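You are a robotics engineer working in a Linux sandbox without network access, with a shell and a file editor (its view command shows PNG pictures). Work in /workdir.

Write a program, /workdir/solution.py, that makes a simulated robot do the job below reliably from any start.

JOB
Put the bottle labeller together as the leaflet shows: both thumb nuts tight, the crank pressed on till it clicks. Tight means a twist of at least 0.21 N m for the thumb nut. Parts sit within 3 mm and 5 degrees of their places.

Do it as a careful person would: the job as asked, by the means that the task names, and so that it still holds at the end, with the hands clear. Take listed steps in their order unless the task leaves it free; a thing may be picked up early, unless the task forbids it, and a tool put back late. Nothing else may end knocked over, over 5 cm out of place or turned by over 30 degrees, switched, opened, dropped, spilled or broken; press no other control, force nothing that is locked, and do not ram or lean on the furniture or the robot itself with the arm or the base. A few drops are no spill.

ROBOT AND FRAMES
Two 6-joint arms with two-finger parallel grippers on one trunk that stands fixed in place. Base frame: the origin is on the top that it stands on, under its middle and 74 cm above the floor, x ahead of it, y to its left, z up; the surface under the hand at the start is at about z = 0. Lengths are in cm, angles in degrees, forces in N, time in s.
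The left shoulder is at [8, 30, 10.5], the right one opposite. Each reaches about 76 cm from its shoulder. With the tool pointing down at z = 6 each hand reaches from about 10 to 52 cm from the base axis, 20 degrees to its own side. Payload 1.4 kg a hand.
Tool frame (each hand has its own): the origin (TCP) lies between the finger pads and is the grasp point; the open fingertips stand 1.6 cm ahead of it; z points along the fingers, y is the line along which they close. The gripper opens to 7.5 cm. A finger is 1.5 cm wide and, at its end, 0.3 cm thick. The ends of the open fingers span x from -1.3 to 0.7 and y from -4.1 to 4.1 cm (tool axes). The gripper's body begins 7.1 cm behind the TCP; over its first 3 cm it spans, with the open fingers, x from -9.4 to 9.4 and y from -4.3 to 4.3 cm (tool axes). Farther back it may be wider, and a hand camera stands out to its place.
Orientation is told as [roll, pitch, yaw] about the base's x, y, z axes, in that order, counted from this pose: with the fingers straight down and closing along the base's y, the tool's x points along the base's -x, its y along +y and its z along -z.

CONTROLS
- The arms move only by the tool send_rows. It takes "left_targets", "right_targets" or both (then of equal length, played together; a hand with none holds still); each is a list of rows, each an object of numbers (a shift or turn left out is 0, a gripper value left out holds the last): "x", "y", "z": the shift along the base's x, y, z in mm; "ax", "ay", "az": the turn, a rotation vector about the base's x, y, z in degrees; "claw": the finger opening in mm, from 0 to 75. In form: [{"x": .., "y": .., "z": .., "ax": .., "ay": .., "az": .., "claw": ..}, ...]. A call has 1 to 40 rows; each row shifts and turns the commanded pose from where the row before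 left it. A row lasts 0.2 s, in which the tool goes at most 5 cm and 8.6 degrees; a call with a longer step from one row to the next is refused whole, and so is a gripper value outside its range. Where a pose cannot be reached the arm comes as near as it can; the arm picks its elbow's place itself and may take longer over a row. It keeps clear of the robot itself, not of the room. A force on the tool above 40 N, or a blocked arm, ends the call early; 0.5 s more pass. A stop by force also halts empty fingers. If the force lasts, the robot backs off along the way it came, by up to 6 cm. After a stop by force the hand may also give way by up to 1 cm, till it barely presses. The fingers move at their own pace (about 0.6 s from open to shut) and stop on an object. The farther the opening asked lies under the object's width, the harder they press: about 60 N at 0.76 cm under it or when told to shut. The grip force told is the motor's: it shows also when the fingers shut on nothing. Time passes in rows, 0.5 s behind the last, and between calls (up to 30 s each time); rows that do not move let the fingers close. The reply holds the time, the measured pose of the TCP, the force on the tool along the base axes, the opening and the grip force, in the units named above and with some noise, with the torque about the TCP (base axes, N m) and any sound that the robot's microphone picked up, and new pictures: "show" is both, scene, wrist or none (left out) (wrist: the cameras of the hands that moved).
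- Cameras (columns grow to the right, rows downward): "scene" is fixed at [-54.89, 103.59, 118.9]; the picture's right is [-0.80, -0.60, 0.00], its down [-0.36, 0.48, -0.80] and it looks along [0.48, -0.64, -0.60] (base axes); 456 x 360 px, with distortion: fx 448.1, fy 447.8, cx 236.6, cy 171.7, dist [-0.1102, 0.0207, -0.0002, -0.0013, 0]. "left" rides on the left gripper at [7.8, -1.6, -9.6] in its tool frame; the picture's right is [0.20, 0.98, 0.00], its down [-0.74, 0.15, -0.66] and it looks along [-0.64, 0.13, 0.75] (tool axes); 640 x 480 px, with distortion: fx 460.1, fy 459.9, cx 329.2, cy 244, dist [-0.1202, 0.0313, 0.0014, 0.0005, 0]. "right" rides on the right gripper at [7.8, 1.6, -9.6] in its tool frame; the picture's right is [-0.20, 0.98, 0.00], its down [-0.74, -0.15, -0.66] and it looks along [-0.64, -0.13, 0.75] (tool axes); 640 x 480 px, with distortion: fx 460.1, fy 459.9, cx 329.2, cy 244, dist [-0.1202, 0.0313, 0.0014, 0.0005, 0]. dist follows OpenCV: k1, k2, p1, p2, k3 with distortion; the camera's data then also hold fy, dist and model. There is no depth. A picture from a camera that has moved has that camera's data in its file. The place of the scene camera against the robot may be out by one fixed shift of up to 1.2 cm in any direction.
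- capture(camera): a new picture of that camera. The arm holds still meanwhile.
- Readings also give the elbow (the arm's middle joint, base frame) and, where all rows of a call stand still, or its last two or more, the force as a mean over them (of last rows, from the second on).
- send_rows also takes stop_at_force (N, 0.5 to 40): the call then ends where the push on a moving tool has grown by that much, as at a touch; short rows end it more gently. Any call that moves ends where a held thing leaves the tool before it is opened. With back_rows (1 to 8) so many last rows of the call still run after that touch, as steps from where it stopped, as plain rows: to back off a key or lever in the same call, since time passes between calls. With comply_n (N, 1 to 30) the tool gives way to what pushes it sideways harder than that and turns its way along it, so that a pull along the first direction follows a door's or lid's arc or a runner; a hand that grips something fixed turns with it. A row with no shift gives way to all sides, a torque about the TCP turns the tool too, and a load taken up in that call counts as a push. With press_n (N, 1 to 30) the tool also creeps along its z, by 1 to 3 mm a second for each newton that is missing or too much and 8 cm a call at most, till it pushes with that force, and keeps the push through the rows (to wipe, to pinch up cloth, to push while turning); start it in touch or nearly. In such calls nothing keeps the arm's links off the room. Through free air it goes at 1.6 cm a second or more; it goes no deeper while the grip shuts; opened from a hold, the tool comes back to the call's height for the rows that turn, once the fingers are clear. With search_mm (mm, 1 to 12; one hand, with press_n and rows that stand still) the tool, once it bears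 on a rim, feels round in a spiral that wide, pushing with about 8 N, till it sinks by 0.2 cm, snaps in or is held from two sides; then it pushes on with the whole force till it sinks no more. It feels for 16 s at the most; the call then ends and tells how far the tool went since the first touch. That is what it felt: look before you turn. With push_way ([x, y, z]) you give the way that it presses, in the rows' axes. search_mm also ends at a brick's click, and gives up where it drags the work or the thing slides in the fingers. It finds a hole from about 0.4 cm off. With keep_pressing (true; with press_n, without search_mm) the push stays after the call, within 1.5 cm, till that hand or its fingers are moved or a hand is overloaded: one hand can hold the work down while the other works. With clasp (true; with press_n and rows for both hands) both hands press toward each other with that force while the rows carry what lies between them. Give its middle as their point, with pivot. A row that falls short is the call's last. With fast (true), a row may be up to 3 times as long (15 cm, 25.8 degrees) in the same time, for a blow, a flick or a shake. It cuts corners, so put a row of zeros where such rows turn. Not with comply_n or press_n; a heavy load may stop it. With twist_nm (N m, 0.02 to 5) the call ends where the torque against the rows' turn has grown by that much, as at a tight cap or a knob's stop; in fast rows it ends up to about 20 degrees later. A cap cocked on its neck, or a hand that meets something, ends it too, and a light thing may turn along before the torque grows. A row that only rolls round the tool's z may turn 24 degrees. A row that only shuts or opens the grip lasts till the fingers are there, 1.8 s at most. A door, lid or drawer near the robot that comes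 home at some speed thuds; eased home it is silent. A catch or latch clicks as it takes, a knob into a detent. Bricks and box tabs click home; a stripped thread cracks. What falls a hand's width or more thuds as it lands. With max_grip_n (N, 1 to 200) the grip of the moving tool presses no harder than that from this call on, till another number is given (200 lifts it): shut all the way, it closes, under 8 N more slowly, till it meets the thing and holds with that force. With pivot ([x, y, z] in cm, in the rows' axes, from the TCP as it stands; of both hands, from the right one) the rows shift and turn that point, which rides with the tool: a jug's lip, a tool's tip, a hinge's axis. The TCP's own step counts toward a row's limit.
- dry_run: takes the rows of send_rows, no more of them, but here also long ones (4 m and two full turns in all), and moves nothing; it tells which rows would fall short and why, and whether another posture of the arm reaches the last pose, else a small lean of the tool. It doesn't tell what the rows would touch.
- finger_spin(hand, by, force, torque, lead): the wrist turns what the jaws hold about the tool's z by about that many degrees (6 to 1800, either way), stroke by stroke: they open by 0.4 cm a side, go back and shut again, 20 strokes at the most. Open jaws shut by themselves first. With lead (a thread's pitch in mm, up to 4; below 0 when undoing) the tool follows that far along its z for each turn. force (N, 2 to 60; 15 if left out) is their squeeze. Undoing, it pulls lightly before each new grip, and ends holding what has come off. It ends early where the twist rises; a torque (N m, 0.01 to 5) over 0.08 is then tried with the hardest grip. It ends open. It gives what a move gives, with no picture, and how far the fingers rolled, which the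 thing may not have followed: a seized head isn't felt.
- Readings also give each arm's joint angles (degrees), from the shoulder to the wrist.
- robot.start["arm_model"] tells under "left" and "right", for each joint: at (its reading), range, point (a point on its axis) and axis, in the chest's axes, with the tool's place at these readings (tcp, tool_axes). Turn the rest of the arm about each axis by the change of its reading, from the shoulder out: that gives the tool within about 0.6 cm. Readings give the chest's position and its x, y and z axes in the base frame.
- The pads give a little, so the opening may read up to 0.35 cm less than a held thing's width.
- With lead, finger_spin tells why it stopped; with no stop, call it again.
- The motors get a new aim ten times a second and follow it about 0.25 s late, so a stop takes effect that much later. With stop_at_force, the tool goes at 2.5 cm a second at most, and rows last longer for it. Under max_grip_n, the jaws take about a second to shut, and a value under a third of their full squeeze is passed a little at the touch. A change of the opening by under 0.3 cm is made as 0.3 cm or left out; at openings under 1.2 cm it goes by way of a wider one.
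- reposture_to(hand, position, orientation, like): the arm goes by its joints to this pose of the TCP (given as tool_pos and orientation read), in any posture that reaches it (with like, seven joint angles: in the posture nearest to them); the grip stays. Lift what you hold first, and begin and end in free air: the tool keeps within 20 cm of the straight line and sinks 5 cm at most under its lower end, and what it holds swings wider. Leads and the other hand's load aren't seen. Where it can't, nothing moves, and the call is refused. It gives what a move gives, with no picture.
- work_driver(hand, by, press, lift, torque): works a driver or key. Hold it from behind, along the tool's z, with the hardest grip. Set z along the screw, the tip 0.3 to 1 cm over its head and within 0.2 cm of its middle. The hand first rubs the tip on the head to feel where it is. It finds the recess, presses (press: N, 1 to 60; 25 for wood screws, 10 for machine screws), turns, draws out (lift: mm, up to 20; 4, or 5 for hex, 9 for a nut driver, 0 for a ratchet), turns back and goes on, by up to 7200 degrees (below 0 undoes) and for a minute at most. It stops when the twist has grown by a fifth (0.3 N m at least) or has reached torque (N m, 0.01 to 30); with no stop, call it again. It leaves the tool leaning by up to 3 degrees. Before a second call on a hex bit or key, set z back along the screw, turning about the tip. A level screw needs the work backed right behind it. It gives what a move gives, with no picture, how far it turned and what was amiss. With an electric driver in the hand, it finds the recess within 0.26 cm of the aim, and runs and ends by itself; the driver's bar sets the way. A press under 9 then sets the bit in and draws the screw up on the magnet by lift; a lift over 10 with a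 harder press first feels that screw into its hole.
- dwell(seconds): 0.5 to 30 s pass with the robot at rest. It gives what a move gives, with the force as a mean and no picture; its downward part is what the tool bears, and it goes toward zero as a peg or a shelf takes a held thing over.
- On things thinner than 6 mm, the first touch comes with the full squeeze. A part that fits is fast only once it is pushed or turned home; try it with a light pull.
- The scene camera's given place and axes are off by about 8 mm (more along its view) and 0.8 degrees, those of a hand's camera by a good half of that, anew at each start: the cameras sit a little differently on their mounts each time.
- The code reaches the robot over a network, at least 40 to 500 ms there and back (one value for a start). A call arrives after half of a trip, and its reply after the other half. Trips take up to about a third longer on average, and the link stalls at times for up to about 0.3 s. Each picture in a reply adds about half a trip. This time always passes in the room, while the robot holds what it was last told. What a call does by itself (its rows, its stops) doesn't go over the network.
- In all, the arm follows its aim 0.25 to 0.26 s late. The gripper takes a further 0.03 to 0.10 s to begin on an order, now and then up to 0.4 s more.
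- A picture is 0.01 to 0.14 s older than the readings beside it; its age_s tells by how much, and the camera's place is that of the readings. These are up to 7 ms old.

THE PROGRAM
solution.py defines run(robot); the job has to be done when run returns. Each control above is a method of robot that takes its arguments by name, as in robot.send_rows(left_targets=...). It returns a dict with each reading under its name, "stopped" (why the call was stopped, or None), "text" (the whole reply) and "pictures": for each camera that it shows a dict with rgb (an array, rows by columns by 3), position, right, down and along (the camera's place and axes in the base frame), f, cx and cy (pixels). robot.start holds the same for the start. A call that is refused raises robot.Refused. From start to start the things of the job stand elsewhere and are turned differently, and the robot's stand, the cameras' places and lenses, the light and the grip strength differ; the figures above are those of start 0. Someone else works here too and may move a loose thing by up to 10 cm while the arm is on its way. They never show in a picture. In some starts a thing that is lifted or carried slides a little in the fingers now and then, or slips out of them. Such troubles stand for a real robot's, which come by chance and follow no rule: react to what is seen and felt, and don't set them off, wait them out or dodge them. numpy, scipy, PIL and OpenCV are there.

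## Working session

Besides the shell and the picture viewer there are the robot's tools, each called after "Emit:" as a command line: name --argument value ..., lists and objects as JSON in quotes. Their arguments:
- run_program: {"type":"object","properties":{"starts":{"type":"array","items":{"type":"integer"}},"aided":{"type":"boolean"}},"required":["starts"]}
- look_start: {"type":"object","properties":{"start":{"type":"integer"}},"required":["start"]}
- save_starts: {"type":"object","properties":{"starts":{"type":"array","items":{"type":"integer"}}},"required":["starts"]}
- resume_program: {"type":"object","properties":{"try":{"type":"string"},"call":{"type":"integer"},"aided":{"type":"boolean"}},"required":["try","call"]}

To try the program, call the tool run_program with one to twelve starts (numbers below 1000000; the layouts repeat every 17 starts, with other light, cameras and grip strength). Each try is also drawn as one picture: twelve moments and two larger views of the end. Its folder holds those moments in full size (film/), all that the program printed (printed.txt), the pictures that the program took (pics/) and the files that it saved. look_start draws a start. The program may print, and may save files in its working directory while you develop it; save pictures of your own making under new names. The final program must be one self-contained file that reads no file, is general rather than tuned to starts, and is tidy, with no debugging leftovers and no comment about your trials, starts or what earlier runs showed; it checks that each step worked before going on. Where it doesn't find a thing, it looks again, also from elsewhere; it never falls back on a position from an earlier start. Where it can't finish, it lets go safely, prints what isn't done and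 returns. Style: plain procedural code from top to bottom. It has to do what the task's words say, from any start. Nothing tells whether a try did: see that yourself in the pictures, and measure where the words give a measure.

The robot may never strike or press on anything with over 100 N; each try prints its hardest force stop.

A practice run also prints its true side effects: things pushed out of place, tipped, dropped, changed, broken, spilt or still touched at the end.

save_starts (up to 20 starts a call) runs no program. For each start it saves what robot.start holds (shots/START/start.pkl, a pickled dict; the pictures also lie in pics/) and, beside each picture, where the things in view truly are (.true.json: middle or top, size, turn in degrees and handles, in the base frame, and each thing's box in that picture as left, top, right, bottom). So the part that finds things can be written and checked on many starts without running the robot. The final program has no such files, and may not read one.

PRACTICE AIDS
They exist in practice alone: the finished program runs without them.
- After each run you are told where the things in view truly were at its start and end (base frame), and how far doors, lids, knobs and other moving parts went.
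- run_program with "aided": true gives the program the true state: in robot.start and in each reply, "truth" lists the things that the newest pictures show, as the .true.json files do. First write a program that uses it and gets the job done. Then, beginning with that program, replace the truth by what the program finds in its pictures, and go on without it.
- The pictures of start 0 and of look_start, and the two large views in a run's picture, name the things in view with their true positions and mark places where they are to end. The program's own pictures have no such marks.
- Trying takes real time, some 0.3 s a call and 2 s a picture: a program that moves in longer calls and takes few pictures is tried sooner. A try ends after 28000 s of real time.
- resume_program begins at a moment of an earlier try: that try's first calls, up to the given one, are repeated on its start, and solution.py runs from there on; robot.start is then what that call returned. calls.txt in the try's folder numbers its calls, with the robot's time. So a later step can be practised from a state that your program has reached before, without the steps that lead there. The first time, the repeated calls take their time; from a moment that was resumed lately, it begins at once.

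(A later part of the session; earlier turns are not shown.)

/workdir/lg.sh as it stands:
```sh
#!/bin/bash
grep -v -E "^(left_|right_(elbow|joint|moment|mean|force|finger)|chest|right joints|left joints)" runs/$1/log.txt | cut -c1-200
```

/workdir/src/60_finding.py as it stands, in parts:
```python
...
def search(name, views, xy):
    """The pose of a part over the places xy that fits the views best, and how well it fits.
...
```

View /workdir/runs/026_start816/film.png

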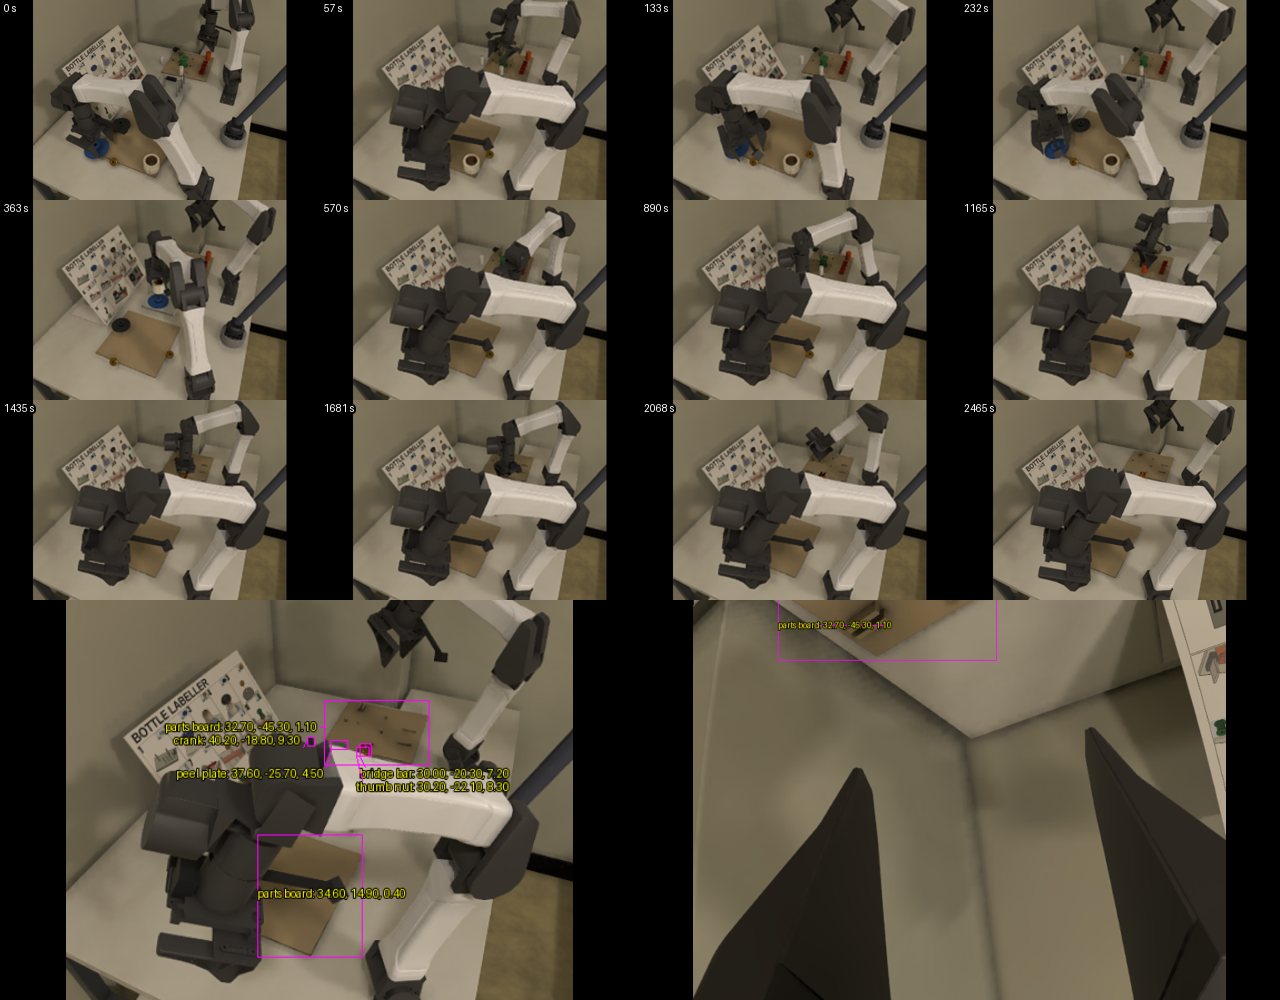

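```bash
cd /workdir && ./lg.sh 026_start816 | awk '$1>=755 && $1<=856' | cut -c1-240; echo; ./lg.sh 026_start826 | awk '$1>=499 && $1<=552' | cut -c1-240
```

```text
 755   1655 turn  ran=True went=[2.0 2.5 0.8 -0.3 -0.7 -126.6] moment=[-0.01 -0.02 -0.05] force=[1.90 0.50 0.70] width=4.34
 760   1669 turn  ran=True went=[-0.5 0.2 -1.5 -0.9 -0.2 126.5] moment=[0.02 0.17 0.03] force=[3.40 0.80 1.40] width=2.84
 762   1679 turn  ran=True went=[2.2 0.6 -1.4 0.6 0.0 -126.4] moment=[0.01 -0.05 -0.04] force=[0.20 0.60 0.90] width=4.20
 767   1696 turn  ran=True went=[4.2 -13.9 -0.1 -3.8 3.0 125.4] moment=[0.03 -0.04 0.01] force=[1.40 -4.30 2.20] width=2.64
 769   1706 turn  ran=True went=[0.5 2.5 1.5 0.6 -0.5 -126.0] moment=[-0.01 -0.03 -0.02] force=[1.90 1.50 0.30] width=4.34
 774 ! {'stopped': 'stopped in row 8 (right hand): the torque grew by the amount asked; the commanded pose is now the measured one', 'stopped in row 8 (right hand)': 'the torque grew by the amount ask
 774   1715 turn  ran=False went=[4.9 3.4 -0.1 1.8 -1.3 -40.0] moment=[0.06 -0.01 -0.02] force=[-0.10 -0.40 -0.10] width=2.83
 776   1719 turn  ran=True went=[0.4 1.0 -0.9 -1.9 1.8 39.7] moment=[0.01 -0.01 0.00] force=[-0.40 0.90 0.90] width=4.33
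 780   1724 turn  ran=True went=[0.0 0.3 -0.0 0.1 -0.0 -0.8] moment=[-0.19 0.18 0.08] force=[1.00 0.90 2.10] width=2.78
 781   1726 turn  ran=True went=[-0.3 0.8 -0.1 -0.0 -0.1 -1.6] moment=[-0.17 0.17 0.11] force=[0.70 -0.20 -0.50] width=2.77
 782   1727 turn  ran=True went=[0.0 0.4 -0.0 0.1 -0.2 -2.0] moment=[-0.21 0.18 0.17] force=[0.20 0.90 -1.30] width=2.76
 783   1728 turn  ran=True went=[0.1 -0.3 0.0 0.2 0.1 -1.3] moment=[-0.21 0.24 0.21] force=[0.30 0.30 -1.00] width=2.76
 784   1730 turn  ran=True went=[0.3 0.2 -0.0 0.0 0.0 -1.9] moment=[-0.22 0.26 0.22] force=[0.00 0.40 -0.40] width=2.75
 785   1731 turn  ran=True went=[0.0 0.2 0.0 0.1 0.0 -1.7] moment=[-0.21 0.24 0.23] force=[0.90 0.70 -0.20] width=2.74
 786   1732 turn  ran=True went=[-0.2 0.2 -0.0 0.1 0.1 -2.0] moment=[-0.26 0.30 0.29] force=[-0.30 2.00 -0.50] width=2.74
 787   1734 turn  ran=True went=[0.2 0.4 -0.1 0.2 -0.1 -1.7] moment=[-0.26 0.28 0.32] force=[0.40 1.10 0.20] width=2.74
 788   1735 turn  ran=True went=[0.1 0.3 -0.1 -0.1 -0.1 -1.8] moment=[-0.28 0.21 0.30] force=[-0.50 1.60 0.00] width=2.74
 789   1736 turn  ran=True went=[0.0 0.3 0.0 0.2 -0.1 -1.7] moment=[-0.29 0.32 0.39] force=[0.70 1.50 0.30] width=2.74
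 790   1738 turn  ran=True went=[0.2 0.2 0.2 -0.0 0.3 -2.2] moment=[-0.23 0.25 0.32] force=[0.10 2.30 0.40] width=2.74
 791   1739 turn  ran=True went=[0.0 0.2 0.0 0.1 -0.0 -1.4] moment=[-0.26 0.33 0.40] force=[-0.20 1.90 -0.30] width=2.74
 792   1740 turn  ran=True went=[0.2 0.5 -0.1 0.1 -0.2 -2.1] moment=[-0.28 0.38 0.44] force=[0.30 1.80 -0.10] width=2.72
 793 ! {'stopped': 'stopped in row 3 (right hand): the held thing left the tool; the commanded pose is now the measured one', 'stopped in row 3 (right hand)': 'the held thing left the tool; the comman
 793   1742 turn  ran=False went=[-6.3 11.3 0.1 3.2 2.0 -3.7] moment=[0.04 -0.02 -0.02] force=[0.50 0.50 0.30] width=0.00
 793   1742 trouble  text=the right hand was stopped while it turned | stopped in row 3 (right hand): the held thing left the tool; the commanded pose is now the measured one
 797   1748 mount thumb nut 2 real=1334.72
 805   1766 follow deck share=0.39 count=1311 moved=[-1.2 1.5 0.3 -0.0 -0.0 1.9]
 805   1766 follow left board share=0.80 count=162 moved=[0.0 0.7 -0.4 0.0 0.0 -0.5]
 819   1793 again deck share=0.66 moved=[-0.0 0.9 0.7 -0.0 -0.0 5.6]
 819   1793 pinned thumb nut 2 free=0.61 score=0.58 off=[0.20 0.20 0.00]
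 819   1793 locate thumb nut 2 score=0.58 moved=[0.7 -0.1 -7.2 0.0 -0.0 -0.0] pic126
 819   1793 check thumb nut 2 beside=0.01 over=0.01 lean=0.05
 825   1815 approach thumb nut 2 score=0.56 moved=[-0.5 0.0 0.2 0.2 0.1 0.0] pic136
 831   1822 turn  ran=True went=[1.4 3.6 0.3 -0.4 -0.6 23.4] moment=[0.01 0.00 -0.02] force=[0.90 0.70 0.10] width=4.40
 836 ! {'stopped': 'stopped in row 2 (right hand): the torque grew by the amount asked; the commanded pose is now the measured one', 'stopped in row 2 (right hand)': 'the torque grew by the amount ask
 836   1828 turn  ran=False went=[-0.3 0.3 0.1 -0.2 -0.2 -1.3] moment=[0.19 -0.17 0.00] force=[0.30 -0.30 -0.10] width=2.87
 838   1830 turn  ran=True went=[1.1 0.1 -0.1 0.4 0.0 1.6] moment=[-0.02 0.01 -0.01] force=[0.10 1.00 0.50] width=4.37
 842   1835 turn  ran=True went=[0.1 -0.1 -0.1 0.0 0.0 -0.2] moment=[-0.05 -0.07 0.28] force=[-0.80 -0.20 -0.60] width=2.83
 843   1836 turn  ran=True went=[0.1 -0.0 0.1 0.1 -0.1 -0.4] moment=[-0.22 0.11 0.38] force=[0.40 -0.10 -0.90] width=2.83
 844   1838 turn  ran=True went=[0.0 0.1 -0.1 0.1 -0.0 -1.3] moment=[-0.29 0.26 0.48] force=[1.00 0.10 0.60] width=2.83
 845   1839 turn  ran=True went=[-0.1 -0.0 -0.0 -0.1 0.1 -2.0] moment=[-0.04 -0.05 0.56] force=[-1.70 -1.00 -0.20] width=2.84
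 847   1842 turn  ran=True went=[-1.8 -0.9 0.1 -0.1 -0.0 -16.3] moment=[0.03 0.05 0.04] force=[0.00 -0.40 -0.50] width=4.34
 855   1863 follow deck share=0.66 count=1033 moved=[-0.0 -0.8 -0.2 -0.0 0.0 0.1]
 855   1863 follow right board share=0.69 count=274 moved=[0.9 -0.7 -0.5 0.0 0.0 -0.0]
 855   1863 pinned thumb nut 2 free=0.58 score=0.58 off=[0.00 0.07 0.00]
 855   1863 locate thumb nut 2 score=0.58 moved=[0.0 -0.0 0.2 -0.0 0.0 0.0] pic137
 855   1863 check thumb nut 2 beside=0.00 over=0.02 lean=0.06
 855   1863 mount peel plate real=1392.42

 499   1100 follow deck share=0.64 count=697 moved=[-1.0 -0.3 -0.8 -0.0 0.0 0.3]
 499   1100 follow right board share=0.74 count=322 moved=[-1.8 -0.6 0.3 0.0 0.0 -0.2]
 499   1100 locate guide roller 2 score=0.71 moved=[-0.8 -0.9 -0.2 -0.3 0.4 -0.7] pic92
 499   1100 check guide roller 2 beside=10.80 over=-1.79 lean=61.51
 499   1100 plan guide roller 2 hand=right final=True pinch=False costs=[1.60 2.70 1.09] tilts=[15.71 52.00] at=[27.99 -29.15 2.36]
 504   1108 approach guide roller 2 score=0.73 moved=[0.9 0.6 -0.6 -0.0 0.1 -0.1] pic95
 511   1118 closed guide roller 2 width=2.08 off=[-0.07 0.00 -0.19] force=45.90
 516   1128 load guide roller 2 share=0.62 moved=[-0.4 0.2 -0.9 0.1 -0.5 0.1] pic96
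 516   1128 room guide roller 2 margin=28.48 gap=0.22
 516   1128 deck deck share=0.55 count=281 moved=[0.3 1.3 0.0 0.1 0.1 -0.2] pic96
 519   1131 load guide roller 2 share=0.63 moved=[0.2 0.0 -0.2 0.0 0.1 0.0] pic97
 519   1131 room guide roller 2 margin=28.14 gap=0.15
 519   1131 deck deck share=0.54 count=266 moved=[-0.3 1.8 0.2 0.1 -0.1 -0.1] pic97
 519   1131 over  miss=[0.1 0.2 -9.1 0.1 -0.2 -0.1]
 520   1133 over  miss=[-0.5 -0.1 -5.9 -0.1 0.1 -0.0]
 521   1134 over  miss=[0.2 -0.4 -4.7 -0.2 -0.0 0.0]
 522   1134 over  miss=[-0.0 0.0 -4.1 -0.1 0.1 0.1]
 523   1136 lower  height=6.47 sag=0.06 miss=[-0.9 -0.3 -64.7 -0.0 0.5 0.1] force=[-0.20 0.90 0.30]
 524   1137 lower  height=6.35 sag=0.24 miss=[-1.3 0.1 -63.5 -0.2 0.6 0.3] force=[-0.70 -2.20 2.80]
 525   1138 lower  height=5.87 sag=0.06 miss=[-1.4 -0.3 -58.7 -0.3 0.4 0.1] force=[0.10 -1.10 0.20]
 526   1139 lower  height=5.26 sag=0.05 miss=[-1.4 -0.2 -52.6 -0.2 0.7 0.1] force=[-0.70 -1.40 0.60]
 527   1140 lower  height=4.72 sag=0.12 miss=[-1.7 -0.2 -47.2 -0.3 0.4 0.2] force=[0.00 -2.20 1.10]
 528   1142 lower  height=4.12 sag=0.11 miss=[-1.8 -0.2 -41.2 -0.2 0.7 0.2] force=[0.30 -1.60 0.40]
 529   1143 lower  height=3.43 sag=0.02 miss=[-1.8 -0.0 -34.3 -0.3 0.4 0.2] force=[0.00 0.00 -0.10]
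 530   1144 lower  height=2.86 sag=0.05 miss=[-1.5 0.1 -28.6 -0.3 0.4 0.2] force=[-0.30 -1.90 0.90]
 531   1145 lower  height=2.32 sag=0.11 miss=[-1.8 -0.1 -23.2 -0.2 0.5 0.2] force=[0.00 -1.00 0.90]
 532   1146 lower  height=1.71 sag=0.10 miss=[-1.9 -0.1 -17.1 -0.3 0.5 0.2] force=[0.20 -1.10 0.70]
 533   1148 lower  height=1.18 sag=0.17 miss=[-2.1 0.2 -11.8 -0.3 0.5 0.3] force=[-0.60 -1.50 2.60]
 534   1149 lower  height=1.17 sag=0.46 miss=[-2.4 0.1 -11.7 -0.4 0.5 0.3] force=[-1.20 -2.60 5.80]
 535   1153 wiggle  radius=0.25 went=[-1.6 -0.0 -0.5 1.0 1.3 -1.2] force=[-3.00 -2.60 3.00]
 536   1154 lower  height=1.10 sag=0.68 miss=[-1.2 0.0 -11.0 -1.4 -0.6 1.6] force=[-3.50 -3.80 4.40]
 537   1158 wiggle  radius=0.30 went=[-0.5 0.4 -0.1 0.5 0.3 -0.5] force=[-4.90 -5.20 5.30]
 538   1163 wiggle  radius=0.45 went=[-0.7 0.9 -0.2 0.1 0.1 0.3] force=[-3.10 -5.00 4.40]
 539 ! {'stopped': 'stopped in row 9 (right hand): the force on the tool passed its limit at 40 N (the readings are from after the stop); the commanded pose is now the measured one', 'stops so far': '
 539   1165 trouble  text=the right hand was stopped | stopped in row 9 (right hand): the force on the tool passed its limit at 40 N (the readings are from after the stop); the commanded pose is now t
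 540 ! {'stops so far': '1, the hardest at 40 N'}
 541 ! {'stops so far': '1, the hardest at 40 N'}
 542 ! {'stops so far': '1, the hardest at 40 N'}
 543 ! {'stops so far': '1, the hardest at 40 N'}
 543   1172 mount guide roller 2 real=1014.44
 544 ! {'stops so far': '1, the hardest at 40 N'}
 545 ! {'stops so far': '1, the hardest at 40 N'}
 546 ! {'stops so far': '1, the hardest at 40 N'}
 548 ! {'stops so far': '1, the hardest at 40 N'}
 550 ! {'stops so far': '1, the hardest at 40 N'}
 551   1189 follow deck share=0.63 count=1232 moved=[1.5 1.9 0.4 0.0 0.0 -0.5]
 551   1189 follow right board share=0.63 count=209 moved=[0.3 -0.5 0.4 -0.0 -0.0 -0.0]
 551   1189 pinned guide roller 2 free=0.74 score=0.73 off=[0.04 0.08 0.00]
 551   1189 locate guide roller 2 score=0.73 moved=[-0.9 -2.0 -10.4 0.4 -0.1 0.0] pic98
 551   1189 check guide roller 2 beside=0.02 over=0.01 lean=0.07
 551   1189 mount press roller real=1024.32
 552 ! {'stops so far': '1, the hardest at 40 N'}
```

```bash
cd /workdir && ./lg.sh 026_start816 | awk '$1>=654 && $1<=756' | grep -v " lower \| over " | cut -c1-220; cat t69.py | head -40
```

```text
 654   1398 follow deck share=0.59 count=415 moved=[-1.2 0.5 1.2 -0.0 0.0 -0.2]
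 654   1398 follow left board share=0.66 count=214 moved=[-0.1 -3.0 1.3 -0.0 0.0 -0.1]
 654   1398 locate thumb nut 2 score=0.66 moved=[-0.5 -2.9 -1.3 0.4 0.4 -0.0] pic116
 654   1398 check thumb nut 2 beside=16.51 over=-7.62 lean=0.00
 654   1398 plan thumb nut 2 hand=right final=True pinch=False costs=[0.70 0.00 0.13] tilts=[6.01 6.00] at=[19.97 -8.56 0.83]
 659   1408 approach thumb nut 2 score=0.72 moved=[-0.2 0.1 -0.3 -0.2 0.2 -0.0] pic119
 666   1418 closed thumb nut 2 width=2.90 off=[-0.03 -0.00 -0.05] force=34.40
 671   1427 load thumb nut 2 share=0.85 moved=[-0.0 0.1 0.3 0.0 0.2 -0.0] pic120
 671   1427 room thumb nut 2 margin=13.84 gap=0.16
 671   1427 deck deck share=0.44 count=241 moved=[-1.7 -0.2 0.0 -0.1 0.1 0.1] pic120
 674   1429 load thumb nut 2 share=0.85 moved=[0.0 -0.0 -0.0 0.0 0.0 -0.0] pic121
 674   1429 room thumb nut 2 margin=13.57 gap=0.22
 674   1429 deck deck share=0.44 count=231 moved=[-1.9 -0.1 0.2 -0.1 0.2 0.1] pic121
 684   1441 turn  ran=True went=[-0.9 -0.1 -0.4 0.6 -0.3 -41.2] moment=[-0.08 -0.05 0.03] force=[-2.70 0.20 3.40] width=2.90
 694   1464 follow deck share=0.67 count=961 moved=[0.2 1.4 -1.9 -0.0 0.0 0.1]
 694   1464 follow right board share=0.68 count=249 moved=[0.5 1.6 -0.1 -0.0 -0.0 0.2]
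 694   1464 pinned thumb nut 2 free=0.66 score=0.65 off=[0.05 0.84 0.00]
 694   1464 locate thumb nut 2 score=0.65 moved=[-0.5 0.2 0.8 -0.2 1.3 -0.0] pic122
 694   1464 check thumb nut 2 beside=0.02 over=0.68 lean=0.03
 700   1480 approach thumb nut 2 score=0.53 moved=[-0.6 0.1 0.5 0.3 0.2 0.0] pic125
 706   1486 turn  ran=True went=[2.3 1.9 -1.4 0.3 0.2 18.2] moment=[0.01 -0.03 -0.03] force=[1.50 1.50 1.00] width=4.40
 711   1500 turn  ran=True went=[-0.6 0.2 -1.3 -0.7 0.3 127.0] moment=[-0.08 -0.12 0.07] force=[0.50 0.70 0.60] width=2.89
 713   1510 turn  ran=True went=[-0.4 0.3 -1.1 0.4 -0.2 -126.7] moment=[0.05 0.03 0.00] force=[0.80 1.50 0.80] width=4.39
 718   1524 turn  ran=True went=[0.5 -0.3 -0.8 0.9 1.2 126.8] moment=[-0.05 -0.21 0.06] force=[0.40 0.50 -0.40] width=2.90
 720   1534 turn  ran=True went=[1.5 1.4 1.3 -0.3 -0.8 -126.4] moment=[-0.02 -0.02 -0.02] force=[1.90 1.50 1.70] width=4.40
 725   1548 turn  ran=True went=[-0.2 0.1 -0.8 0.1 0.3 126.9] moment=[-0.05 -0.13 0.02] force=[0.90 -0.70 1.40] width=2.84
 727   1559 turn  ran=True went=[1.1 0.6 0.1 0.1 -0.1 -126.6] moment=[0.03 0.00 -0.01] force=[0.50 0.60 -0.10] width=4.34
 732   1572 turn  ran=True went=[-0.6 0.5 -1.2 0.0 0.6 126.5] moment=[-0.02 0.02 0.05] force=[-1.40 -0.50 0.60] width=2.86
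 734   1583 turn  ran=True went=[1.0 1.9 -0.0 -0.2 0.0 -126.7] moment=[0.02 0.04 -0.02] force=[0.80 0.40 1.00] width=4.34
 739   1596 turn  ran=True went=[-0.5 1.3 -1.0 0.3 -0.4 126.7] moment=[-0.02 0.13 0.04] force=[2.20 0.30 1.80] width=2.89
 741   1607 turn  ran=True went=[0.9 -0.0 0.4 0.2 0.3 -126.6] moment=[0.02 0.01 -0.02] force=[0.60 0.00 0.60] width=4.39
 746   1620 turn  ran=True went=[-0.3 0.6 -1.3 -0.1 0.4 126.9] moment=[0.01 -0.19 0.04] force=[0.90 0.40 0.70] width=2.90
 748   1631 turn  ran=True went=[-1.0 0.1 -0.5 -0.2 0.0 -127.1] moment=[-0.02 -0.03 -0.05] force=[-0.10 1.00 -0.80] width=4.40
 753   1644 turn  ran=True went=[0.4 -0.7 -0.7 0.4 1.2 126.8] moment=[-0.06 -0.09 0.05] force=[2.20 -0.10 -0.20] width=2.84
 755   1655 turn  ran=True went=[2.0 2.5 0.8 -0.3 -0.7 -126.6] moment=[-0.01 -0.02 -0.05] force=[1.90 0.50 0.70] width=4.34
from t38 import *
import time
def state(run,n):
    D=load_run(run); at_call(D,n); i=max(i for i,p in enumerate(D['pics']) if p['call']<=n and p.get('items')); name,T=D['pics'][i]['items'][0]; THINGS[name]=T
    for h in ARM: ARM[h]['load']=None
    return name
if __name__=='__main__':
  for run,n in (('020_start512',675),('020_start516',803),('020_start523',663),('020_start521',807),('020_start510',1097),('020_start523',889)):
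    name=state(run,n); t=time.time(); P=pinches(name,THINGS[name]); t1=time.time()-t
    try:
        s,tg,fin=plan(name); print(run,name,len(P),'%.1fs %.1fs'%(t1,time.time()-t),s['hand'],'cost %.1f grip %.1f w %.1f'%(s['cost'],s['grip']['cost'],s['grip']['width']),'pinch' if tg is None else fin,'z',s['tool'][:3,2],'tip',apply(s['tool'],np.array([.1,0,1.5]))-centre(name))
    except Trouble as e: print(run,name,len(P),e)
```

```bash
cd /workdir && for r in runs/026_* runs/025_*; do echo -n "$r "; grep " turn " $r/log.txt | python3 -c "
import sys,re
import numpy as np
out=[]
for l in sys.stdin:
    m=re.search(r'went=\[(.*?)\].*width=(\S+)',l)
    w=np.array(m.group(1).split(),float); wd=float(m.group(2))
    if wd<3.3 and abs(w[5])>30: out.append('%.0f/%.2f'%(np.hypot(w[0],w[1]),wd))
print(' '.join(out))
"; done
```

```text
runs/026_start816 1/2.89 2/2.89 1/2.90 1/2.84 1/2.86 2/2.89 1/2.90 1/2.84 2/2.86 2/2.88 1/2.90 1/2.90 1/2.89 1/2.90 0/2.84 1/2.86 1/2.89 1/2.90 1/2.84 1/2.84 15/2.64 6/2.83
runs/026_start819 1/2.84 1/2.84 2/2.88 2/2.84 2/2.88 1/2.84 2/2.88 1/2.88 2/2.84 1/2.88 1/2.84 1/2.80 3/2.88 2/2.88 1/2.88 2/2.84 1/2.88 3/2.88 2/2.88 1/2.84 3/2.88 1/2.88
runs/026_start820 0/2.90 1/2.88 0/2.88 1/2.83 0/2.90 1/2.86 0/2.90 1/2.83 2/2.88 1/2.83 0/2.88 1/2.88 0/2.83 2/2.86 1/2.88 0/2.90 1/2.88 1/2.86 1/2.86 1/2.88 2/2.90 1/2.83
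runs/026_start823 1/2.86 1/2.84 2/2.91 0/2.86 3/2.90 2/2.86 2/2.90 2/2.86 1/2.90 1/2.86 1/2.88 1/2.83 1/2.86 1/2.88 0/2.88 0/2.84 0/2.84 1/2.88 1/2.90 0/2.86 0/2.84 1/2.88
runs/026_start825 1/2.92 2/2.88 2/2.88 1/2.84 3/2.92 1/2.84 2/2.88 3/2.84 2/2.88 1/2.84 1/2.84 0/2.84 0/2.88 1/2.92 0/2.84 1/2.84 1/2.84 0/2.92 1/2.88 1/2.84 2/2.84 0/2.88
runs/026_start826 1/2.90 1/2.86 0/2.90 0/2.83 1/2.90 0/2.86 2/2.86 0/2.90 0/2.85 1/2.91 1/2.83 1/2.90 0/2.83 0/2.83 1/2.88 1/2.90 1/2.88 0/2.85 1/2.83 2/2.86 1/2.90 2/2.83
runs/026_start827 1/2.83 1/2.90 3/2.83 1/2.90 2/2.87 2/2.83 2/2.90 1/2.83 2/2.90 3/2.83 2/2.90 1/2.83 1/2.90 0/2.83 1/2.83 1/2.87 1/2.90 1/2.87 1/2.83 1/2.87 1/2.90 2/2.83
runs/026_start829 1/2.85 0/2.89 0/2.90 1/2.84 1/2.84 1/2.87 1/2.90 1/2.88 1/2.85 1/2.85 1/2.89 2/2.89 0/2.84 1/2.88 1/2.90 1/2.87 0/2.85 1/2.85 1/2.89 1/2.90 1/2.84 1/2.84
runs/026_start830 2/2.90 2/2.86 2/2.91 2/2.86 4/2.90 3/2.85 3/2.91 2/2.86 2/2.90 3/2.86 2/2.83 2/2.90 1/2.83 3/2.86 1/2.87 3/2.90 2/2.87 2/2.85 1/2.84 2/2.89 2/2.90 1/2.86
runs/026_start831 1/2.89 1/2.89 2/2.85 1/2.89 1/2.85 0/2.89 1/2.89 1/2.85 1/2.89 2/2.85 0/2.89 1/2.89 2/2.89 1/2.89 3/2.85 2/2.85 1/2.89 1/2.89 0/2.85 2/2.85 0/2.89 0/2.89
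runs/025_start714 1/2.88 1/2.90 3/2.86 3/2.90 3/2.88 3/2.88 2/2.90 3/2.84 0/2.90 3/2.86 2/2.92 2/2.84 1/2.84 2/2.84 3/2.88 1/2.90 2/2.86 2/2.86 2/2.88 3/2.90 2/2.86 1/2.86
runs/025_start715 1/2.82 1/2.85 1/2.85 1/2.86 0/2.90 1/2.90 1/2.85 0/2.85 1/2.86 1/2.90 2/2.83 1/2.90 0/2.86 1/2.90 1/2.90 1/2.85 0/2.85 1/2.86 0/2.90 1/2.88 1/2.85 0/2.85
runs/025_start716 2/2.86 1/2.86 1/2.92 0/2.86 1/2.89 1/2.86 0/2.89 1/2.86 0/2.89 1/2.86 1/2.89 1/2.86 2/2.86 1/2.89 1/2.86 1/2.89 1/2.86 1/2.86 0/2.86 0/2.86 1/2.89 1/2.86
runs/025_start719 0/2.84 2/2.86 3/2.88 2/2.90 2/2.86 1/2.86 2/2.86 3/2.90 4/2.88 1/2.86 1/2.88 1/2.88 1/2.86 1/2.90 1/2.88 2/2.86 1/2.86 1/2.88 0/2.90 1/2.86 1/2.86 1/2.86
runs/025_start720 1/2.84 1/2.84 3/2.88 2/2.88 3/2.88 3/2.88 1/2.84 2/2.88 3/2.88 1/2.84 2/2.88 2/2.84 3/2.84 3/2.88 1/2.88 3/2.88 1/2.84 1/2.88 0/2.84 2/2.88 1/2.88
runs/025_start722 1/2.84 2/2.84 1/2.88 1/2.84 1/2.84 1/2.88 1/2.84 1/2.92 0/2.84 2/2.88 2/2.84 2/2.88 1/2.84 3/2.84 1/2.88 1/2.92 1/2.84 0/2.84 1/2.84 1/2.88 1/2.88 0/2.84
runs/025_start725 0/2.85 1/2.88 1/2.85 1/2.88 0/2.85 1/2.88 1/2.85 1/2.85 2/2.88 2/2.85 3/2.82 1/2.88 2/2.85 1/2.85 2/2.91 1/2.88 1/2.85 1/2.85 1/2.88 1/2.91 1/2.85 1/2.85
runs/025_start726 0/2.85 0/2.85 1/2.85 1/2.88 1/2.91 2/2.88 1/2.85 2/2.85 1/2.88 1/2.91 2/2.85 1/2.85 2/2.85 3/2.88 1/2.88 2/2.91 2/2.85 2/2.85 2/2.88 2/2.91 2/2.85 0/2.85
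runs/025_start727 1/2.84 1/2.88 2/2.90 2/2.84 2/2.84 2/2.88 1/2.90 1/2.84 1/2.84 2/2.88 1/2.90 1/2.88 2/2.90 2/2.86 0/2.84 2/2.88 2/2.90 2/2.88 2/2.84 2/2.86 1/2.88 0/2.90
runs/025_start730 1/2.85 1/2.85 3/2.88 2/2.91 1/2.88 2/2.85 1/2.85 1/2.91 2/2.88 3/2.85 0/2.85 1/2.85 1/2.91 0/2.88 1/2.85 1/2.85 0/2.88 0/2.91 0/2.85 1/2.85 0/2.85
```

```bash
cd /workdir && for r in 829 827 823 819 825; do echo "== $r"; ./lg.sh 026_start$r | grep -E " (DROP|FAILED|trouble|search|again|hop) |heard|leant" | cut -c1-220; done
```

```text
== 829
 144    322 trouble  text=the left hand cannot reach that far | None
 883   1844 trouble  text=the peel plate slides down beside its place | None
1141 ! {'heard': 'snap'}
== 827
 156    340 trouble  text=the label reel slides down beside its place | None
 983 ! {'heard': 'snap'}
== 823
 269    506 again deck share=0.66 moved=[-1.5 -1.9 -0.2 0.0 -0.0 -0.5]
 504    985 trouble  text=the guide roller 2 slides down beside its place | None
 868   1694 hop peel plate lead=0.09 hop=[0.09 -0.02 -0.00] height=-0.14
 882   1709 hop peel plate lead=0.09 hop=[-0.02 0.00 0.00] height=-0.17
1034 ! {'heard': 'snap'}
== 819
 894   1961 trouble  text=the right hand was stopped on its way | stopped in row 10 (right hand): the held thing left the tool; the commanded pose is now the measured one
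 915   2007 search crank score=0.68 at=[19.33 -8.22 1.29]
 967 ! {'stopped': 'stopped in row 9 (right hand): the held thing left the tool; the commanded pose is now the measured one', 'heard': 'thud', 'stopped in row 9 (right hand)': 'the held thing left the
 967   2150 trouble  text=the right hand was stopped on its way | stopped in row 9 (right hand): the held thing left the tool; the commanded pose is now the measured one
 987   2192 search crank score=0.70 at=[16.90 -1.83 1.15]
1092 ! {'heard': 'snap'}
== 825
 472 ! {'stopped': 'stopped in row 25 (right hand): the held thing left the tool; the commanded pose is now the measured one', 'heard': 'thud', 'stopped in row 25 (right hand)': 'the held thing left t
 472    933 trouble  text=the right hand was stopped on its way | stopped in row 25 (right hand): the held thing left the tool; the commanded pose is now the measured one
 492    971 search guide roller 2 score=0.72 at=[23.36 -17.67 1.22]
 625   1198 trouble  text=the right hand was stopped on its way | stopped in row 20 (right hand): the held thing left the tool; the commanded pose is now the measured one
 646   1236 search bridge bar score=0.76 at=[28.04 -35.00 0.80]
 915   1772 trouble  text=the right hand was stopped on its way | stopped in row 4 (right hand): the held thing left the tool; the commanded pose is now the measured one
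 936   1810 search winding spool score=0.75 at=[41.09 -38.38 0.75]
1063 ! {'heard': 'snap'}
```

```bash
cd /workdir && ./lg.sh 026_start829 | awk '($1>=115 && $1<=215) ' | cut -c1-200; echo; ./lg.sh 026_start829 | awk '($1>=850 && $1<=900) ' | cut -c1-200
```

```text
 120    272 follow deck share=0.57 count=1165 moved=[2.2 1.5 0.0 -0.0 -0.0 0.2]
 120    272 follow left board share=0.62 count=193 moved=[-0.2 -0.6 0.5 -0.0 -0.0 0.3]
 120    272 pinned reel plate free=0.72 score=0.67 off=[0.20 -0.01 0.00]
 120    272 locate reel plate score=0.67 moved=[-1.8 0.1 -3.9 0.8 1.2 0.0] pic33
 120    272 check reel plate beside=0.03 over=0.04 lean=0.15
 120    272 mount label reel real=382.35
 126    288 follow left board share=0.74 count=227 moved=[-1.1 2.2 0.8 0.0 -0.0 0.2]
 126    288 locate label reel score=0.72 moved=[-1.0 0.8 0.5 0.2 -0.2 0.0] pic36
 126    288 check label reel beside=35.33 over=-1.24 lean=13.06
 126    288 plan label reel hand=left final=True pinch=False costs=[0.27 0.58 0.63] tilts=[43.06 30.00] at=[33.13 22.26 3.01]
 131    301 approach label reel score=0.79 moved=[1.8 0.3 -0.4 -0.8 -0.0 0.0] pic39
 138    310 closed label reel width=5.68 off=[-0.07 -0.00 -0.05] force=15.80
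 143    320 load label reel share=0.63 moved=[1.9 -0.0 6.1 -0.1 -2.9 0.0] pic40
 143    320 room label reel margin=25.21 gap=1.60
 143    320 deck deck share=0.64 count=425 moved=[-0.1 -1.3 1.4 -0.2 -0.1 -0.0] pic40
 144    322 trouble  text=the left hand cannot reach that far | None
 148    330 load label reel share=0.73 moved=[-0.7 0.3 0.7 -0.1 -0.3 0.1] pic41
 148    330 room label reel margin=53.03 gap=2.31
 152    334 lower  height=0.60 sag=0.19 miss=[-1.0 2.5 -6.0 0.9 0.4 0.0] force=[0.40 0.70 1.20]
 153    335 lower  height=0.09 sag=0.28 miss=[-0.8 1.9 -0.9 0.8 0.4 0.0] force=[0.40 -0.20 2.90]
 155    339 mount label reel real=420.57
 163    363 follow deck share=0.49 count=464 moved=[-2.9 -2.8 1.3 0.0 0.0 -0.4]
 163    363 follow left board share=0.81 count=235 moved=[-1.8 -1.4 1.4 -0.0 0.0 -0.0]
 163    363 locate label reel score=0.72 moved=[-2.0 -0.5 0.3 0.8 0.4 -0.0] pic42
 163    363 check label reel beside=18.39 over=-2.01 lean=0.00
 163    363 plan label reel hand=right final=True pinch=False costs=[0.20 0.33 0.31] tilts=[15.00 15.00] at=[17.86 -11.21 2.37]
 167    370 approach label reel score=0.74 moved=[0.9 1.0 0.0 -0.1 0.1 -0.0] pic45
 174    379 closed label reel width=5.67 off=[-0.11 0.00 -0.30] force=18.50
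 179    387 load label reel share=0.72 moved=[-1.6 -0.1 1.0 0.1 -0.7 -0.0] pic46
 179    387 room label reel margin=35.19 gap=1.16
 179    387 deck deck share=0.64 count=72 moved=[0.7 0.1 1.0 -0.0 -0.0 0.0] pic46
 182    389 load label reel share=0.73 moved=[-0.1 -0.0 0.1 0.0 -0.0 -0.0] pic47
 182    389 room label reel margin=34.90 gap=1.19
 182    389 deck deck share=0.64 count=76 moved=[0.4 0.0 0.6 0.0 0.0 0.0] pic47
 182    389 over  miss=[-0.1 -0.3 -10.1 0.0 0.1 0.0]
 183    390 over  miss=[-1.6 -0.9 -10.5 -0.1 0.4 0.1]
 184    391 over  miss=[-0.8 -1.3 -7.3 -0.3 0.2 0.0]
 185    392 over  miss=[-0.3 0.5 -3.4 -0.1 -0.0 0.1]
 186    393 over  miss=[0.6 0.2 -1.4 0.1 -0.2 -0.0]
 187    394 over  miss=[0.4 0.5 -1.4 -0.0 -0.2 0.1]
 189    395 lower  height=7.49 sag=0.15 miss=[-1.1 -0.1 -74.9 -0.2 0.1 0.1] force=[2.20 0.70 0.90]
 190    396 lower  height=7.23 sag=0.19 miss=[-0.9 -0.6 -72.3 -0.2 0.1 -0.0] force=[-0.70 -0.70 0.20]
 191    397 lower  height=6.82 sag=0.08 miss=[-1.3 -0.2 -68.2 -0.2 0.1 -0.0] force=[0.70 1.20 -0.10]
 192    398 lower  height=6.30 sag=0.16 miss=[-1.5 -0.6 -63.0 -0.2 0.1 -0.0] force=[-0.10 0.00 0.10]
 193    400 lower  height=5.64 sag=0.10 miss=[-0.4 -0.6 -56.4 -0.1 -0.1 -0.1] force=[0.70 0.60 0.10]
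 194    401 lower  height=5.06 sag=0.12 miss=[-1.1 -0.4 -50.6 -0.2 0.1 -0.0] force=[0.20 -0.60 -0.10]
 195    402 lower  height=4.63 sag=0.29 miss=[-2.0 -0.9 -46.3 -0.3 0.2 -0.0] force=[-0.20 0.30 -0.10]
 196    403 lower  height=4.03 sag=0.29 miss=[-1.5 -0.5 -40.3 -0.2 0.1 -0.0] force=[-0.20 -0.80 -0.90]
 197    404 lower  height=3.42 sag=0.28 miss=[-1.2 -0.6 -34.2 -0.3 0.2 -0.0] force=[-0.10 0.40 0.00]
 198    405 lower  height=2.81 sag=0.27 miss=[-1.3 -0.3 -28.1 -0.3 0.2 -0.0] force=[-0.10 0.00 -0.50]
 199    406 lower  height=2.25 sag=0.31 miss=[-2.3 -1.1 -22.5 -0.3 0.3 -0.0] force=[-0.70 0.00 -0.90]
 200    407 lower  height=1.60 sag=0.26 miss=[-1.2 -0.5 -16.0 -0.3 0.2 -0.0] force=[0.40 0.40 0.60]
 201    408 lower  height=1.11 sag=0.37 miss=[-1.8 -0.9 -11.1 -0.4 0.4 -0.0] force=[0.00 -0.80 -0.70]
 202    410 lower  height=0.48 sag=0.34 miss=[-2.6 -0.8 -4.8 -0.3 0.2 -0.0] force=[0.00 0.40 0.00]
 203    410 lower  height=0.10 sag=0.26 miss=[-2.1 -0.5 -1.0 -0.3 0.2 -0.0] force=[1.30 0.20 0.50]
 204    411 lower  height=-0.09 sag=0.36 miss=[-2.4 -1.1 0.9 -0.3 0.3 -0.0] force=[-0.40 1.00 -0.60]
 205    412 lower  height=-0.13 sag=0.62 miss=[-2.4 -1.4 1.3 -0.3 0.3 -0.1] force=[0.90 0.80 5.60]
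 215    433 follow deck share=0.56 count=622 moved=[0.9 0.4 -0.8 -0.0 0.0 0.1]
 215    433 follow left board share=0.66 count=226 moved=[-0.4 -1.2 0.8 -0.0 0.0 -0.3]
 215    433 pinned label reel free=0.76 score=0.76 off=[0.09 0.09 0.00]
 215    433 locate label reel score=0.76 moved=[-2.3 -0.9 1.2 -0.2 0.3 0.0] pic48
 215    433 check label reel beside=0.06 over=0.08 lean=0.16
 215    433 mount reel cover real=468.68

 853   1805 follow right board share=0.86 count=166 moved=[-1.3 -0.1 0.9 -0.0 -0.0 -0.1]
 853   1805 locate peel plate score=0.64 moved=[-1.8 0.7 2.8 1.8 0.4 0.3] pic132
 853   1805 check peel plate beside=28.03 over=-0.48 lean=0.00
 853   1805 plan peel plate hand=right final=True pinch=False costs=[0.48 0.16 0.50] tilts=[24.00 24.00] at=[40.73 -59.01 3.77]
 858   1812 approach peel plate score=0.69 moved=[1.0 -0.2 0.2 0.0 0.2 0.2] pic135
 865   1820 closed peel plate width=0.43 off=[0.03 -0.00 0.12] force=60.00
 870   1830 load peel plate share=0.64 moved=[0.9 0.1 -0.2 -0.1 0.9 0.2] pic136
 870   1830 room peel plate margin=41.36 gap=2.38
 870   1830 deck deck share=0.59 count=208 moved=[0.5 0.4 1.5 -0.2 -0.0 0.1] pic136
 873   1832 load peel plate share=0.70 moved=[0.6 -0.0 -0.1 0.1 0.6 0.0] pic137
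 873   1832 room peel plate margin=41.28 gap=2.58
 873   1832 deck deck share=0.59 count=217 moved=[0.8 0.7 1.8 -0.3 -0.0 0.1] pic137
 873   1832 over  miss=[2.2 0.5 -5.7 -0.3 -1.5 -0.2]
 874   1833 over  miss=[-0.1 -0.3 -6.1 -0.3 -0.5 -0.2]
 875   1834 over  miss=[0.2 -0.1 -5.1 0.1 -0.3 -0.1]
 876   1835 over  miss=[1.0 -0.1 -4.1 0.1 -0.2 -0.1]
 877   1836 over  miss=[-0.2 0.1 -3.4 0.1 0.0 -0.1]
 878   1836 lower  height=1.48 sag=0.04 miss=[-0.3 -0.6 -14.8 0.1 0.1 -0.2] force=[1.10 -0.30 0.60]
 879   1837 lower  height=1.30 sag=0.16 miss=[-1.1 -1.0 -13.0 0.1 0.3 -0.3] force=[0.80 -1.10 -0.40]
 880   1838 lower  height=1.14 sag=0.30 miss=[-1.8 -0.3 -11.4 0.2 0.6 -0.2] force=[0.20 -1.00 2.40]
 881   1839 lower  height=1.13 sag=0.59 miss=[-1.8 0.2 -11.3 0.2 0.6 -0.1] force=[-0.40 -0.50 4.10]
 882   1843 wiggle  radius=0.25 went=[5.1 -0.3 -0.0 0.1 -1.2 -0.3] force=[-0.40 -0.30 1.70]
 883   1844 trouble  text=the peel plate slides down beside its place | None
 886   1854 load peel plate share=0.59 moved=[-2.4 0.1 -4.2 -0.1 -0.7 0.3] pic138
 886   1854 room peel plate margin=38.97 gap=1.88
 890   1859 lower  height=0.54 sag=0.35 miss=[-0.1 -1.8 -5.4 -0.8 0.1 0.1] force=[0.80 0.60 4.40]
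 891   1860 lower  height=0.51 sag=0.62 miss=[0.0 -1.9 -5.1 -0.9 0.2 0.1] force=[-0.40 -0.50 7.90]
 896   1868 mount peel plate real=1369.07
```

```bash
cd /workdir && ./lg.sh 026_start827 | awk '($1>=128 && $1<=172) ' | cut -c1-200; echo; ./lg.sh 026_start823 | awk '($1>=478 && $1<=516) ' | cut -c1-200
```

```text
 132    311 load label reel share=0.68 moved=[0.7 0.6 0.2 -0.2 0.7 0.2] pic40
 132    311 room label reel margin=54.02 gap=1.15
 132    311 deck deck share=0.65 count=362 moved=[0.7 0.0 1.3 -0.2 -0.1 0.0] pic40
 135    313 load label reel share=0.67 moved=[-0.0 0.1 0.0 -0.1 -0.0 0.1] pic41
 135    313 room label reel margin=54.07 gap=1.25
 135    313 deck deck share=0.64 count=363 moved=[1.0 -0.0 1.8 -0.2 -0.1 0.1] pic41
 137    316 over  miss=[0.9 -0.1 -6.2 -1.0 -0.5 -0.1]
 138    317 over  miss=[-0.2 0.6 -6.6 -0.5 -0.4 -0.0]
 139    318 over  miss=[-0.1 -0.5 -5.1 -0.2 -0.2 -0.1]
 140    319 over  miss=[-0.1 -0.3 -3.3 -0.2 -0.2 -0.1]
 141    320 lower  height=7.58 sag=0.05 miss=[-0.3 0.2 -75.8 -0.1 -0.2 -0.1] force=[2.90 -3.40 1.30]
 142    321 lower  height=7.33 sag=0.10 miss=[-0.2 0.1 -73.3 -0.1 -0.2 -0.1] force=[1.70 -1.90 -0.30]
 143    322 lower  height=7.12 sag=0.19 miss=[-0.1 -0.3 -71.2 -0.1 -0.1 -0.1] force=[1.60 -1.70 -0.60]
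 144    323 lower  height=6.38 sag=0.05 miss=[0.1 -0.7 -63.8 -0.1 -0.2 -0.1] force=[2.10 -2.70 1.30]
 145    324 lower  height=5.92 sag=0.19 miss=[0.2 -0.5 -59.2 0.0 -0.1 -0.0] force=[1.70 -2.80 0.20]
 146    325 lower  height=5.33 sag=0.20 miss=[0.3 -0.8 -53.3 -0.1 -0.1 -0.1] force=[2.20 -1.80 0.50]
 147    327 lower  height=4.95 sag=0.42 miss=[-0.0 -0.5 -49.5 0.1 -0.0 -0.1] force=[0.10 -1.90 -0.50]
 148    328 lower  height=4.32 sag=0.39 miss=[0.6 -1.2 -43.2 0.1 -0.0 -0.1] force=[-0.20 0.30 -0.40]
 149    329 lower  height=4.11 sag=0.78 miss=[0.4 0.4 -41.1 0.4 0.2 0.0] force=[1.70 -2.10 0.80]
 150    330 lower  height=3.44 sag=0.71 miss=[-0.1 -0.7 -34.4 0.5 0.3 -0.1] force=[0.40 -1.40 0.20]
 151    331 lower  height=2.87 sag=0.74 miss=[0.7 -1.2 -28.7 0.5 0.3 -0.1] force=[-1.60 1.10 -0.70]
 152    332 lower  height=2.62 sag=1.08 miss=[-0.3 -0.4 -26.2 0.9 0.6 -0.1] force=[0.50 -0.20 -0.50]
 153    334 lower  height=2.29 sag=1.34 miss=[-1.2 0.5 -22.9 1.2 0.7 -0.0] force=[-1.00 0.10 0.90]
 154    338 wiggle  radius=0.25 went=[2.6 0.6 -5.5 0.5 -0.1 -0.0] force=[1.00 0.00 1.20]
 156    340 trouble  text=the label reel slides down beside its place | None
 161    350 load label reel share=0.69 moved=[-0.1 -0.1 0.2 0.2 -0.2 -0.2] pic42
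 161    350 room label reel margin=56.09 gap=2.31
 165    355 lower  height=0.60 sag=0.17 miss=[-0.8 2.0 -6.0 0.9 0.3 0.0] force=[0.40 0.00 -0.60]
 166    356 lower  height=0.24 sag=0.12 miss=[-0.2 1.9 -2.4 0.8 0.2 0.1] force=[-0.30 -0.50 0.80]
 167    357 lower  height=0.05 sag=0.22 miss=[-0.8 2.2 -0.5 0.9 0.3 0.0] force=[-0.40 0.30 0.60]
 168    358 lower  height=0.08 sag=0.54 miss=[-0.5 4.5 -0.8 1.5 0.2 0.2] force=[-0.20 0.50 1.70]
 169    359 lower  height=0.07 sag=0.84 miss=[-0.4 5.0 -0.7 1.8 0.1 0.3] force=[2.00 0.60 4.20]
 172    364 mount label reel real=443.36

 479    954 approach guide roller 2 score=0.58 moved=[0.8 1.0 -0.8 -0.2 -0.3 0.3] pic91
 486    962 closed guide roller 2 width=2.06 off=[0.01 -0.00 -0.14] force=45.10
 491    972 load guide roller 2 share=0.53 moved=[-0.2 0.3 0.2 0.1 0.1 0.1] pic92
 491    972 room guide roller 2 margin=29.34 gap=0.18
 491    972 deck deck share=0.39 count=269 moved=[-0.8 0.8 -0.1 0.0 0.3 0.1] pic92
 494    974 load guide roller 2 share=0.54 moved=[-0.1 0.1 0.1 -0.0 -0.0 -0.0] pic93
 494    974 room guide roller 2 margin=29.47 gap=0.13
 494    974 deck deck share=0.35 count=259 moved=[-1.4 1.5 0.2 0.1 0.3 0.0] pic93
 494    974 over  miss=[-1.3 1.1 -7.2 0.2 0.3 -0.2]
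 495    975 over  miss=[0.7 0.2 -5.1 0.1 -0.3 0.2]
 496    976 over  miss=[-0.4 0.1 -4.6 0.1 -0.2 0.0]
 497    976 over  miss=[0.1 -0.8 -4.0 0.1 -0.2 0.0]
 498    977 over  miss=[-0.3 -0.6 -3.5 0.1 -0.1 0.0]
 499    978 over  miss=[0.3 -0.4 -2.5 0.1 -0.1 0.1]
 500    979 lower  height=6.53 sag=0.27 miss=[-0.4 -1.3 -65.3 -0.4 0.1 0.1] force=[0.00 1.30 2.30]
 501    980 lower  height=6.52 sag=0.56 miss=[-0.9 -2.3 -65.2 -1.1 0.2 0.3] force=[-0.30 -0.10 2.10]
 502    981 lower  height=6.48 sag=0.81 miss=[-1.9 -2.7 -64.8 -1.6 0.3 0.5] force=[0.50 -1.00 3.90]
 503    984 wiggle  radius=0.25 went=[-0.2 2.6 0.5 1.6 -0.2 -0.6] force=[-0.70 0.60 1.40]
 504    985 trouble  text=the guide roller 2 slides down beside its place | None
 507    991 load guide roller 2 share=0.59 moved=[-0.2 0.0 0.3 -0.0 0.0 -0.1] pic94
 507    991 room guide roller 2 margin=10.75 gap=0.54
 511    995 lower  height=0.33 sag=0.22 miss=[-1.4 -0.6 -3.3 -0.5 0.1 0.1] force=[0.70 0.20 1.70]
 512    996 lower  height=0.28 sag=0.46 miss=[-1.1 -2.4 -2.8 -1.2 -0.1 0.3] force=[0.00 0.00 4.20]
```

```bash
cd /workdir && cp -r src src_v9 && cat ed.py && awk 'length>120 && $0 !~ /^ *note\(/ {print FILENAME": "FNR": "length": "$0}' src/*.py; grep -n "note(" src/*.py | grep -v ":\s*note("; python -m pyflakes --version; python -m pycodestyle --version
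```

```text
import re
def sub(f,a,b):
    f=F(f); s=open(f).read(); assert s.count(a)>=1,(f,a); open(f,'w').write(s.replace(a,b,1))
def F(f):
    import glob; return glob.glob('/workdir/src/%s*.py'%f)[0]
def func(f,name,new):
    f=F(f); s=open(f).read(); m=re.search(r'^def %s\(.*?(?=\n\n\n|\n?\Z)'%name,s,re.S|re.M); assert m,(f,name)
    rest=s[m.end():]
    open(f,'w').write(s[:m.start()]+new.strip('\n')+(rest if new.strip() else rest.lstrip('\n')))
src/20_shapes.py: 68: 121:     'peel plate': (2.04, -11.02, 1.6, 3.0), 'winding spool': (3.55, -4.52, 1.6, 8.15), 'crank': (3.55, -4.52, 7.0, 8.15)}
src/40_moves.py: 155: 124:         last = np.argmax(np.minimum(gaps, 1.5) - 9 * (heights[:count] < least) + 0.001 * np.minimum(heights[:count], least))
src/60_finding.py: 244: 124:     STATE['sightings'].append(dict(name=name, view=view, seen=inv(view['T']) @ T, weight=np.linalg.cholesky(inv(spread)).T))
src/80_planning.py: 64: 123:                        + [grip for y in (1.5, 3, 4.5) for grip in grips((0, y, 0.5), 2.6, (0, -20, 20), (90,), cost=5 + y)]
src/80_planning.py: 65: 128:                        + [grip for y in (0, -3, 3) for grip in grips((0.7, y, 0.4), 0.8, (90, 70, 110), rolls=(90,), cost=3.0)],
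src/80_planning.py: 70: 137:                        + [grip for x in (0, 1.2) for grip in grips((x, 0.1, 2.8), 5.6, (0, -15, 15), rolls=(-90,), pads=TIPS, cost=3.0)],
src/85_handling.py: 67: 121:     """Poses that a held part may have slipped to, ever farther; how much less likely they are, and the fit they need."""
src/85_handling.py: 342: 121:             room = min(margin.min() / 6, clearance(hand, q[0], grip['open'], [name, 'deck', 'winding spool']).min(), 1.5)
src/85_handling.py: 344: 126:             options.append((merit, share, dict(hand=hand, tool=tools[0], grip=dict(grip, pose=inv(THINGS[name]) @ tools[0]))))
src/85_handling.py: 350: 129:         if abs(angle) > 1 and turn_along(twisted(aimed(hand), np.linspace(0, angle, int(abs(angle) / 5) + 2)[1:]), twist_nm=0.4):
src/85_handling.py: 384: 121:     return ('nut' not in name or name in STATE['tight']) and beside < 0.3 and abs(over) < 0.27 and lean < np.radians(3.5)
python3.13: No module named pyflakes
python3.13: No module named pycodestyle
```

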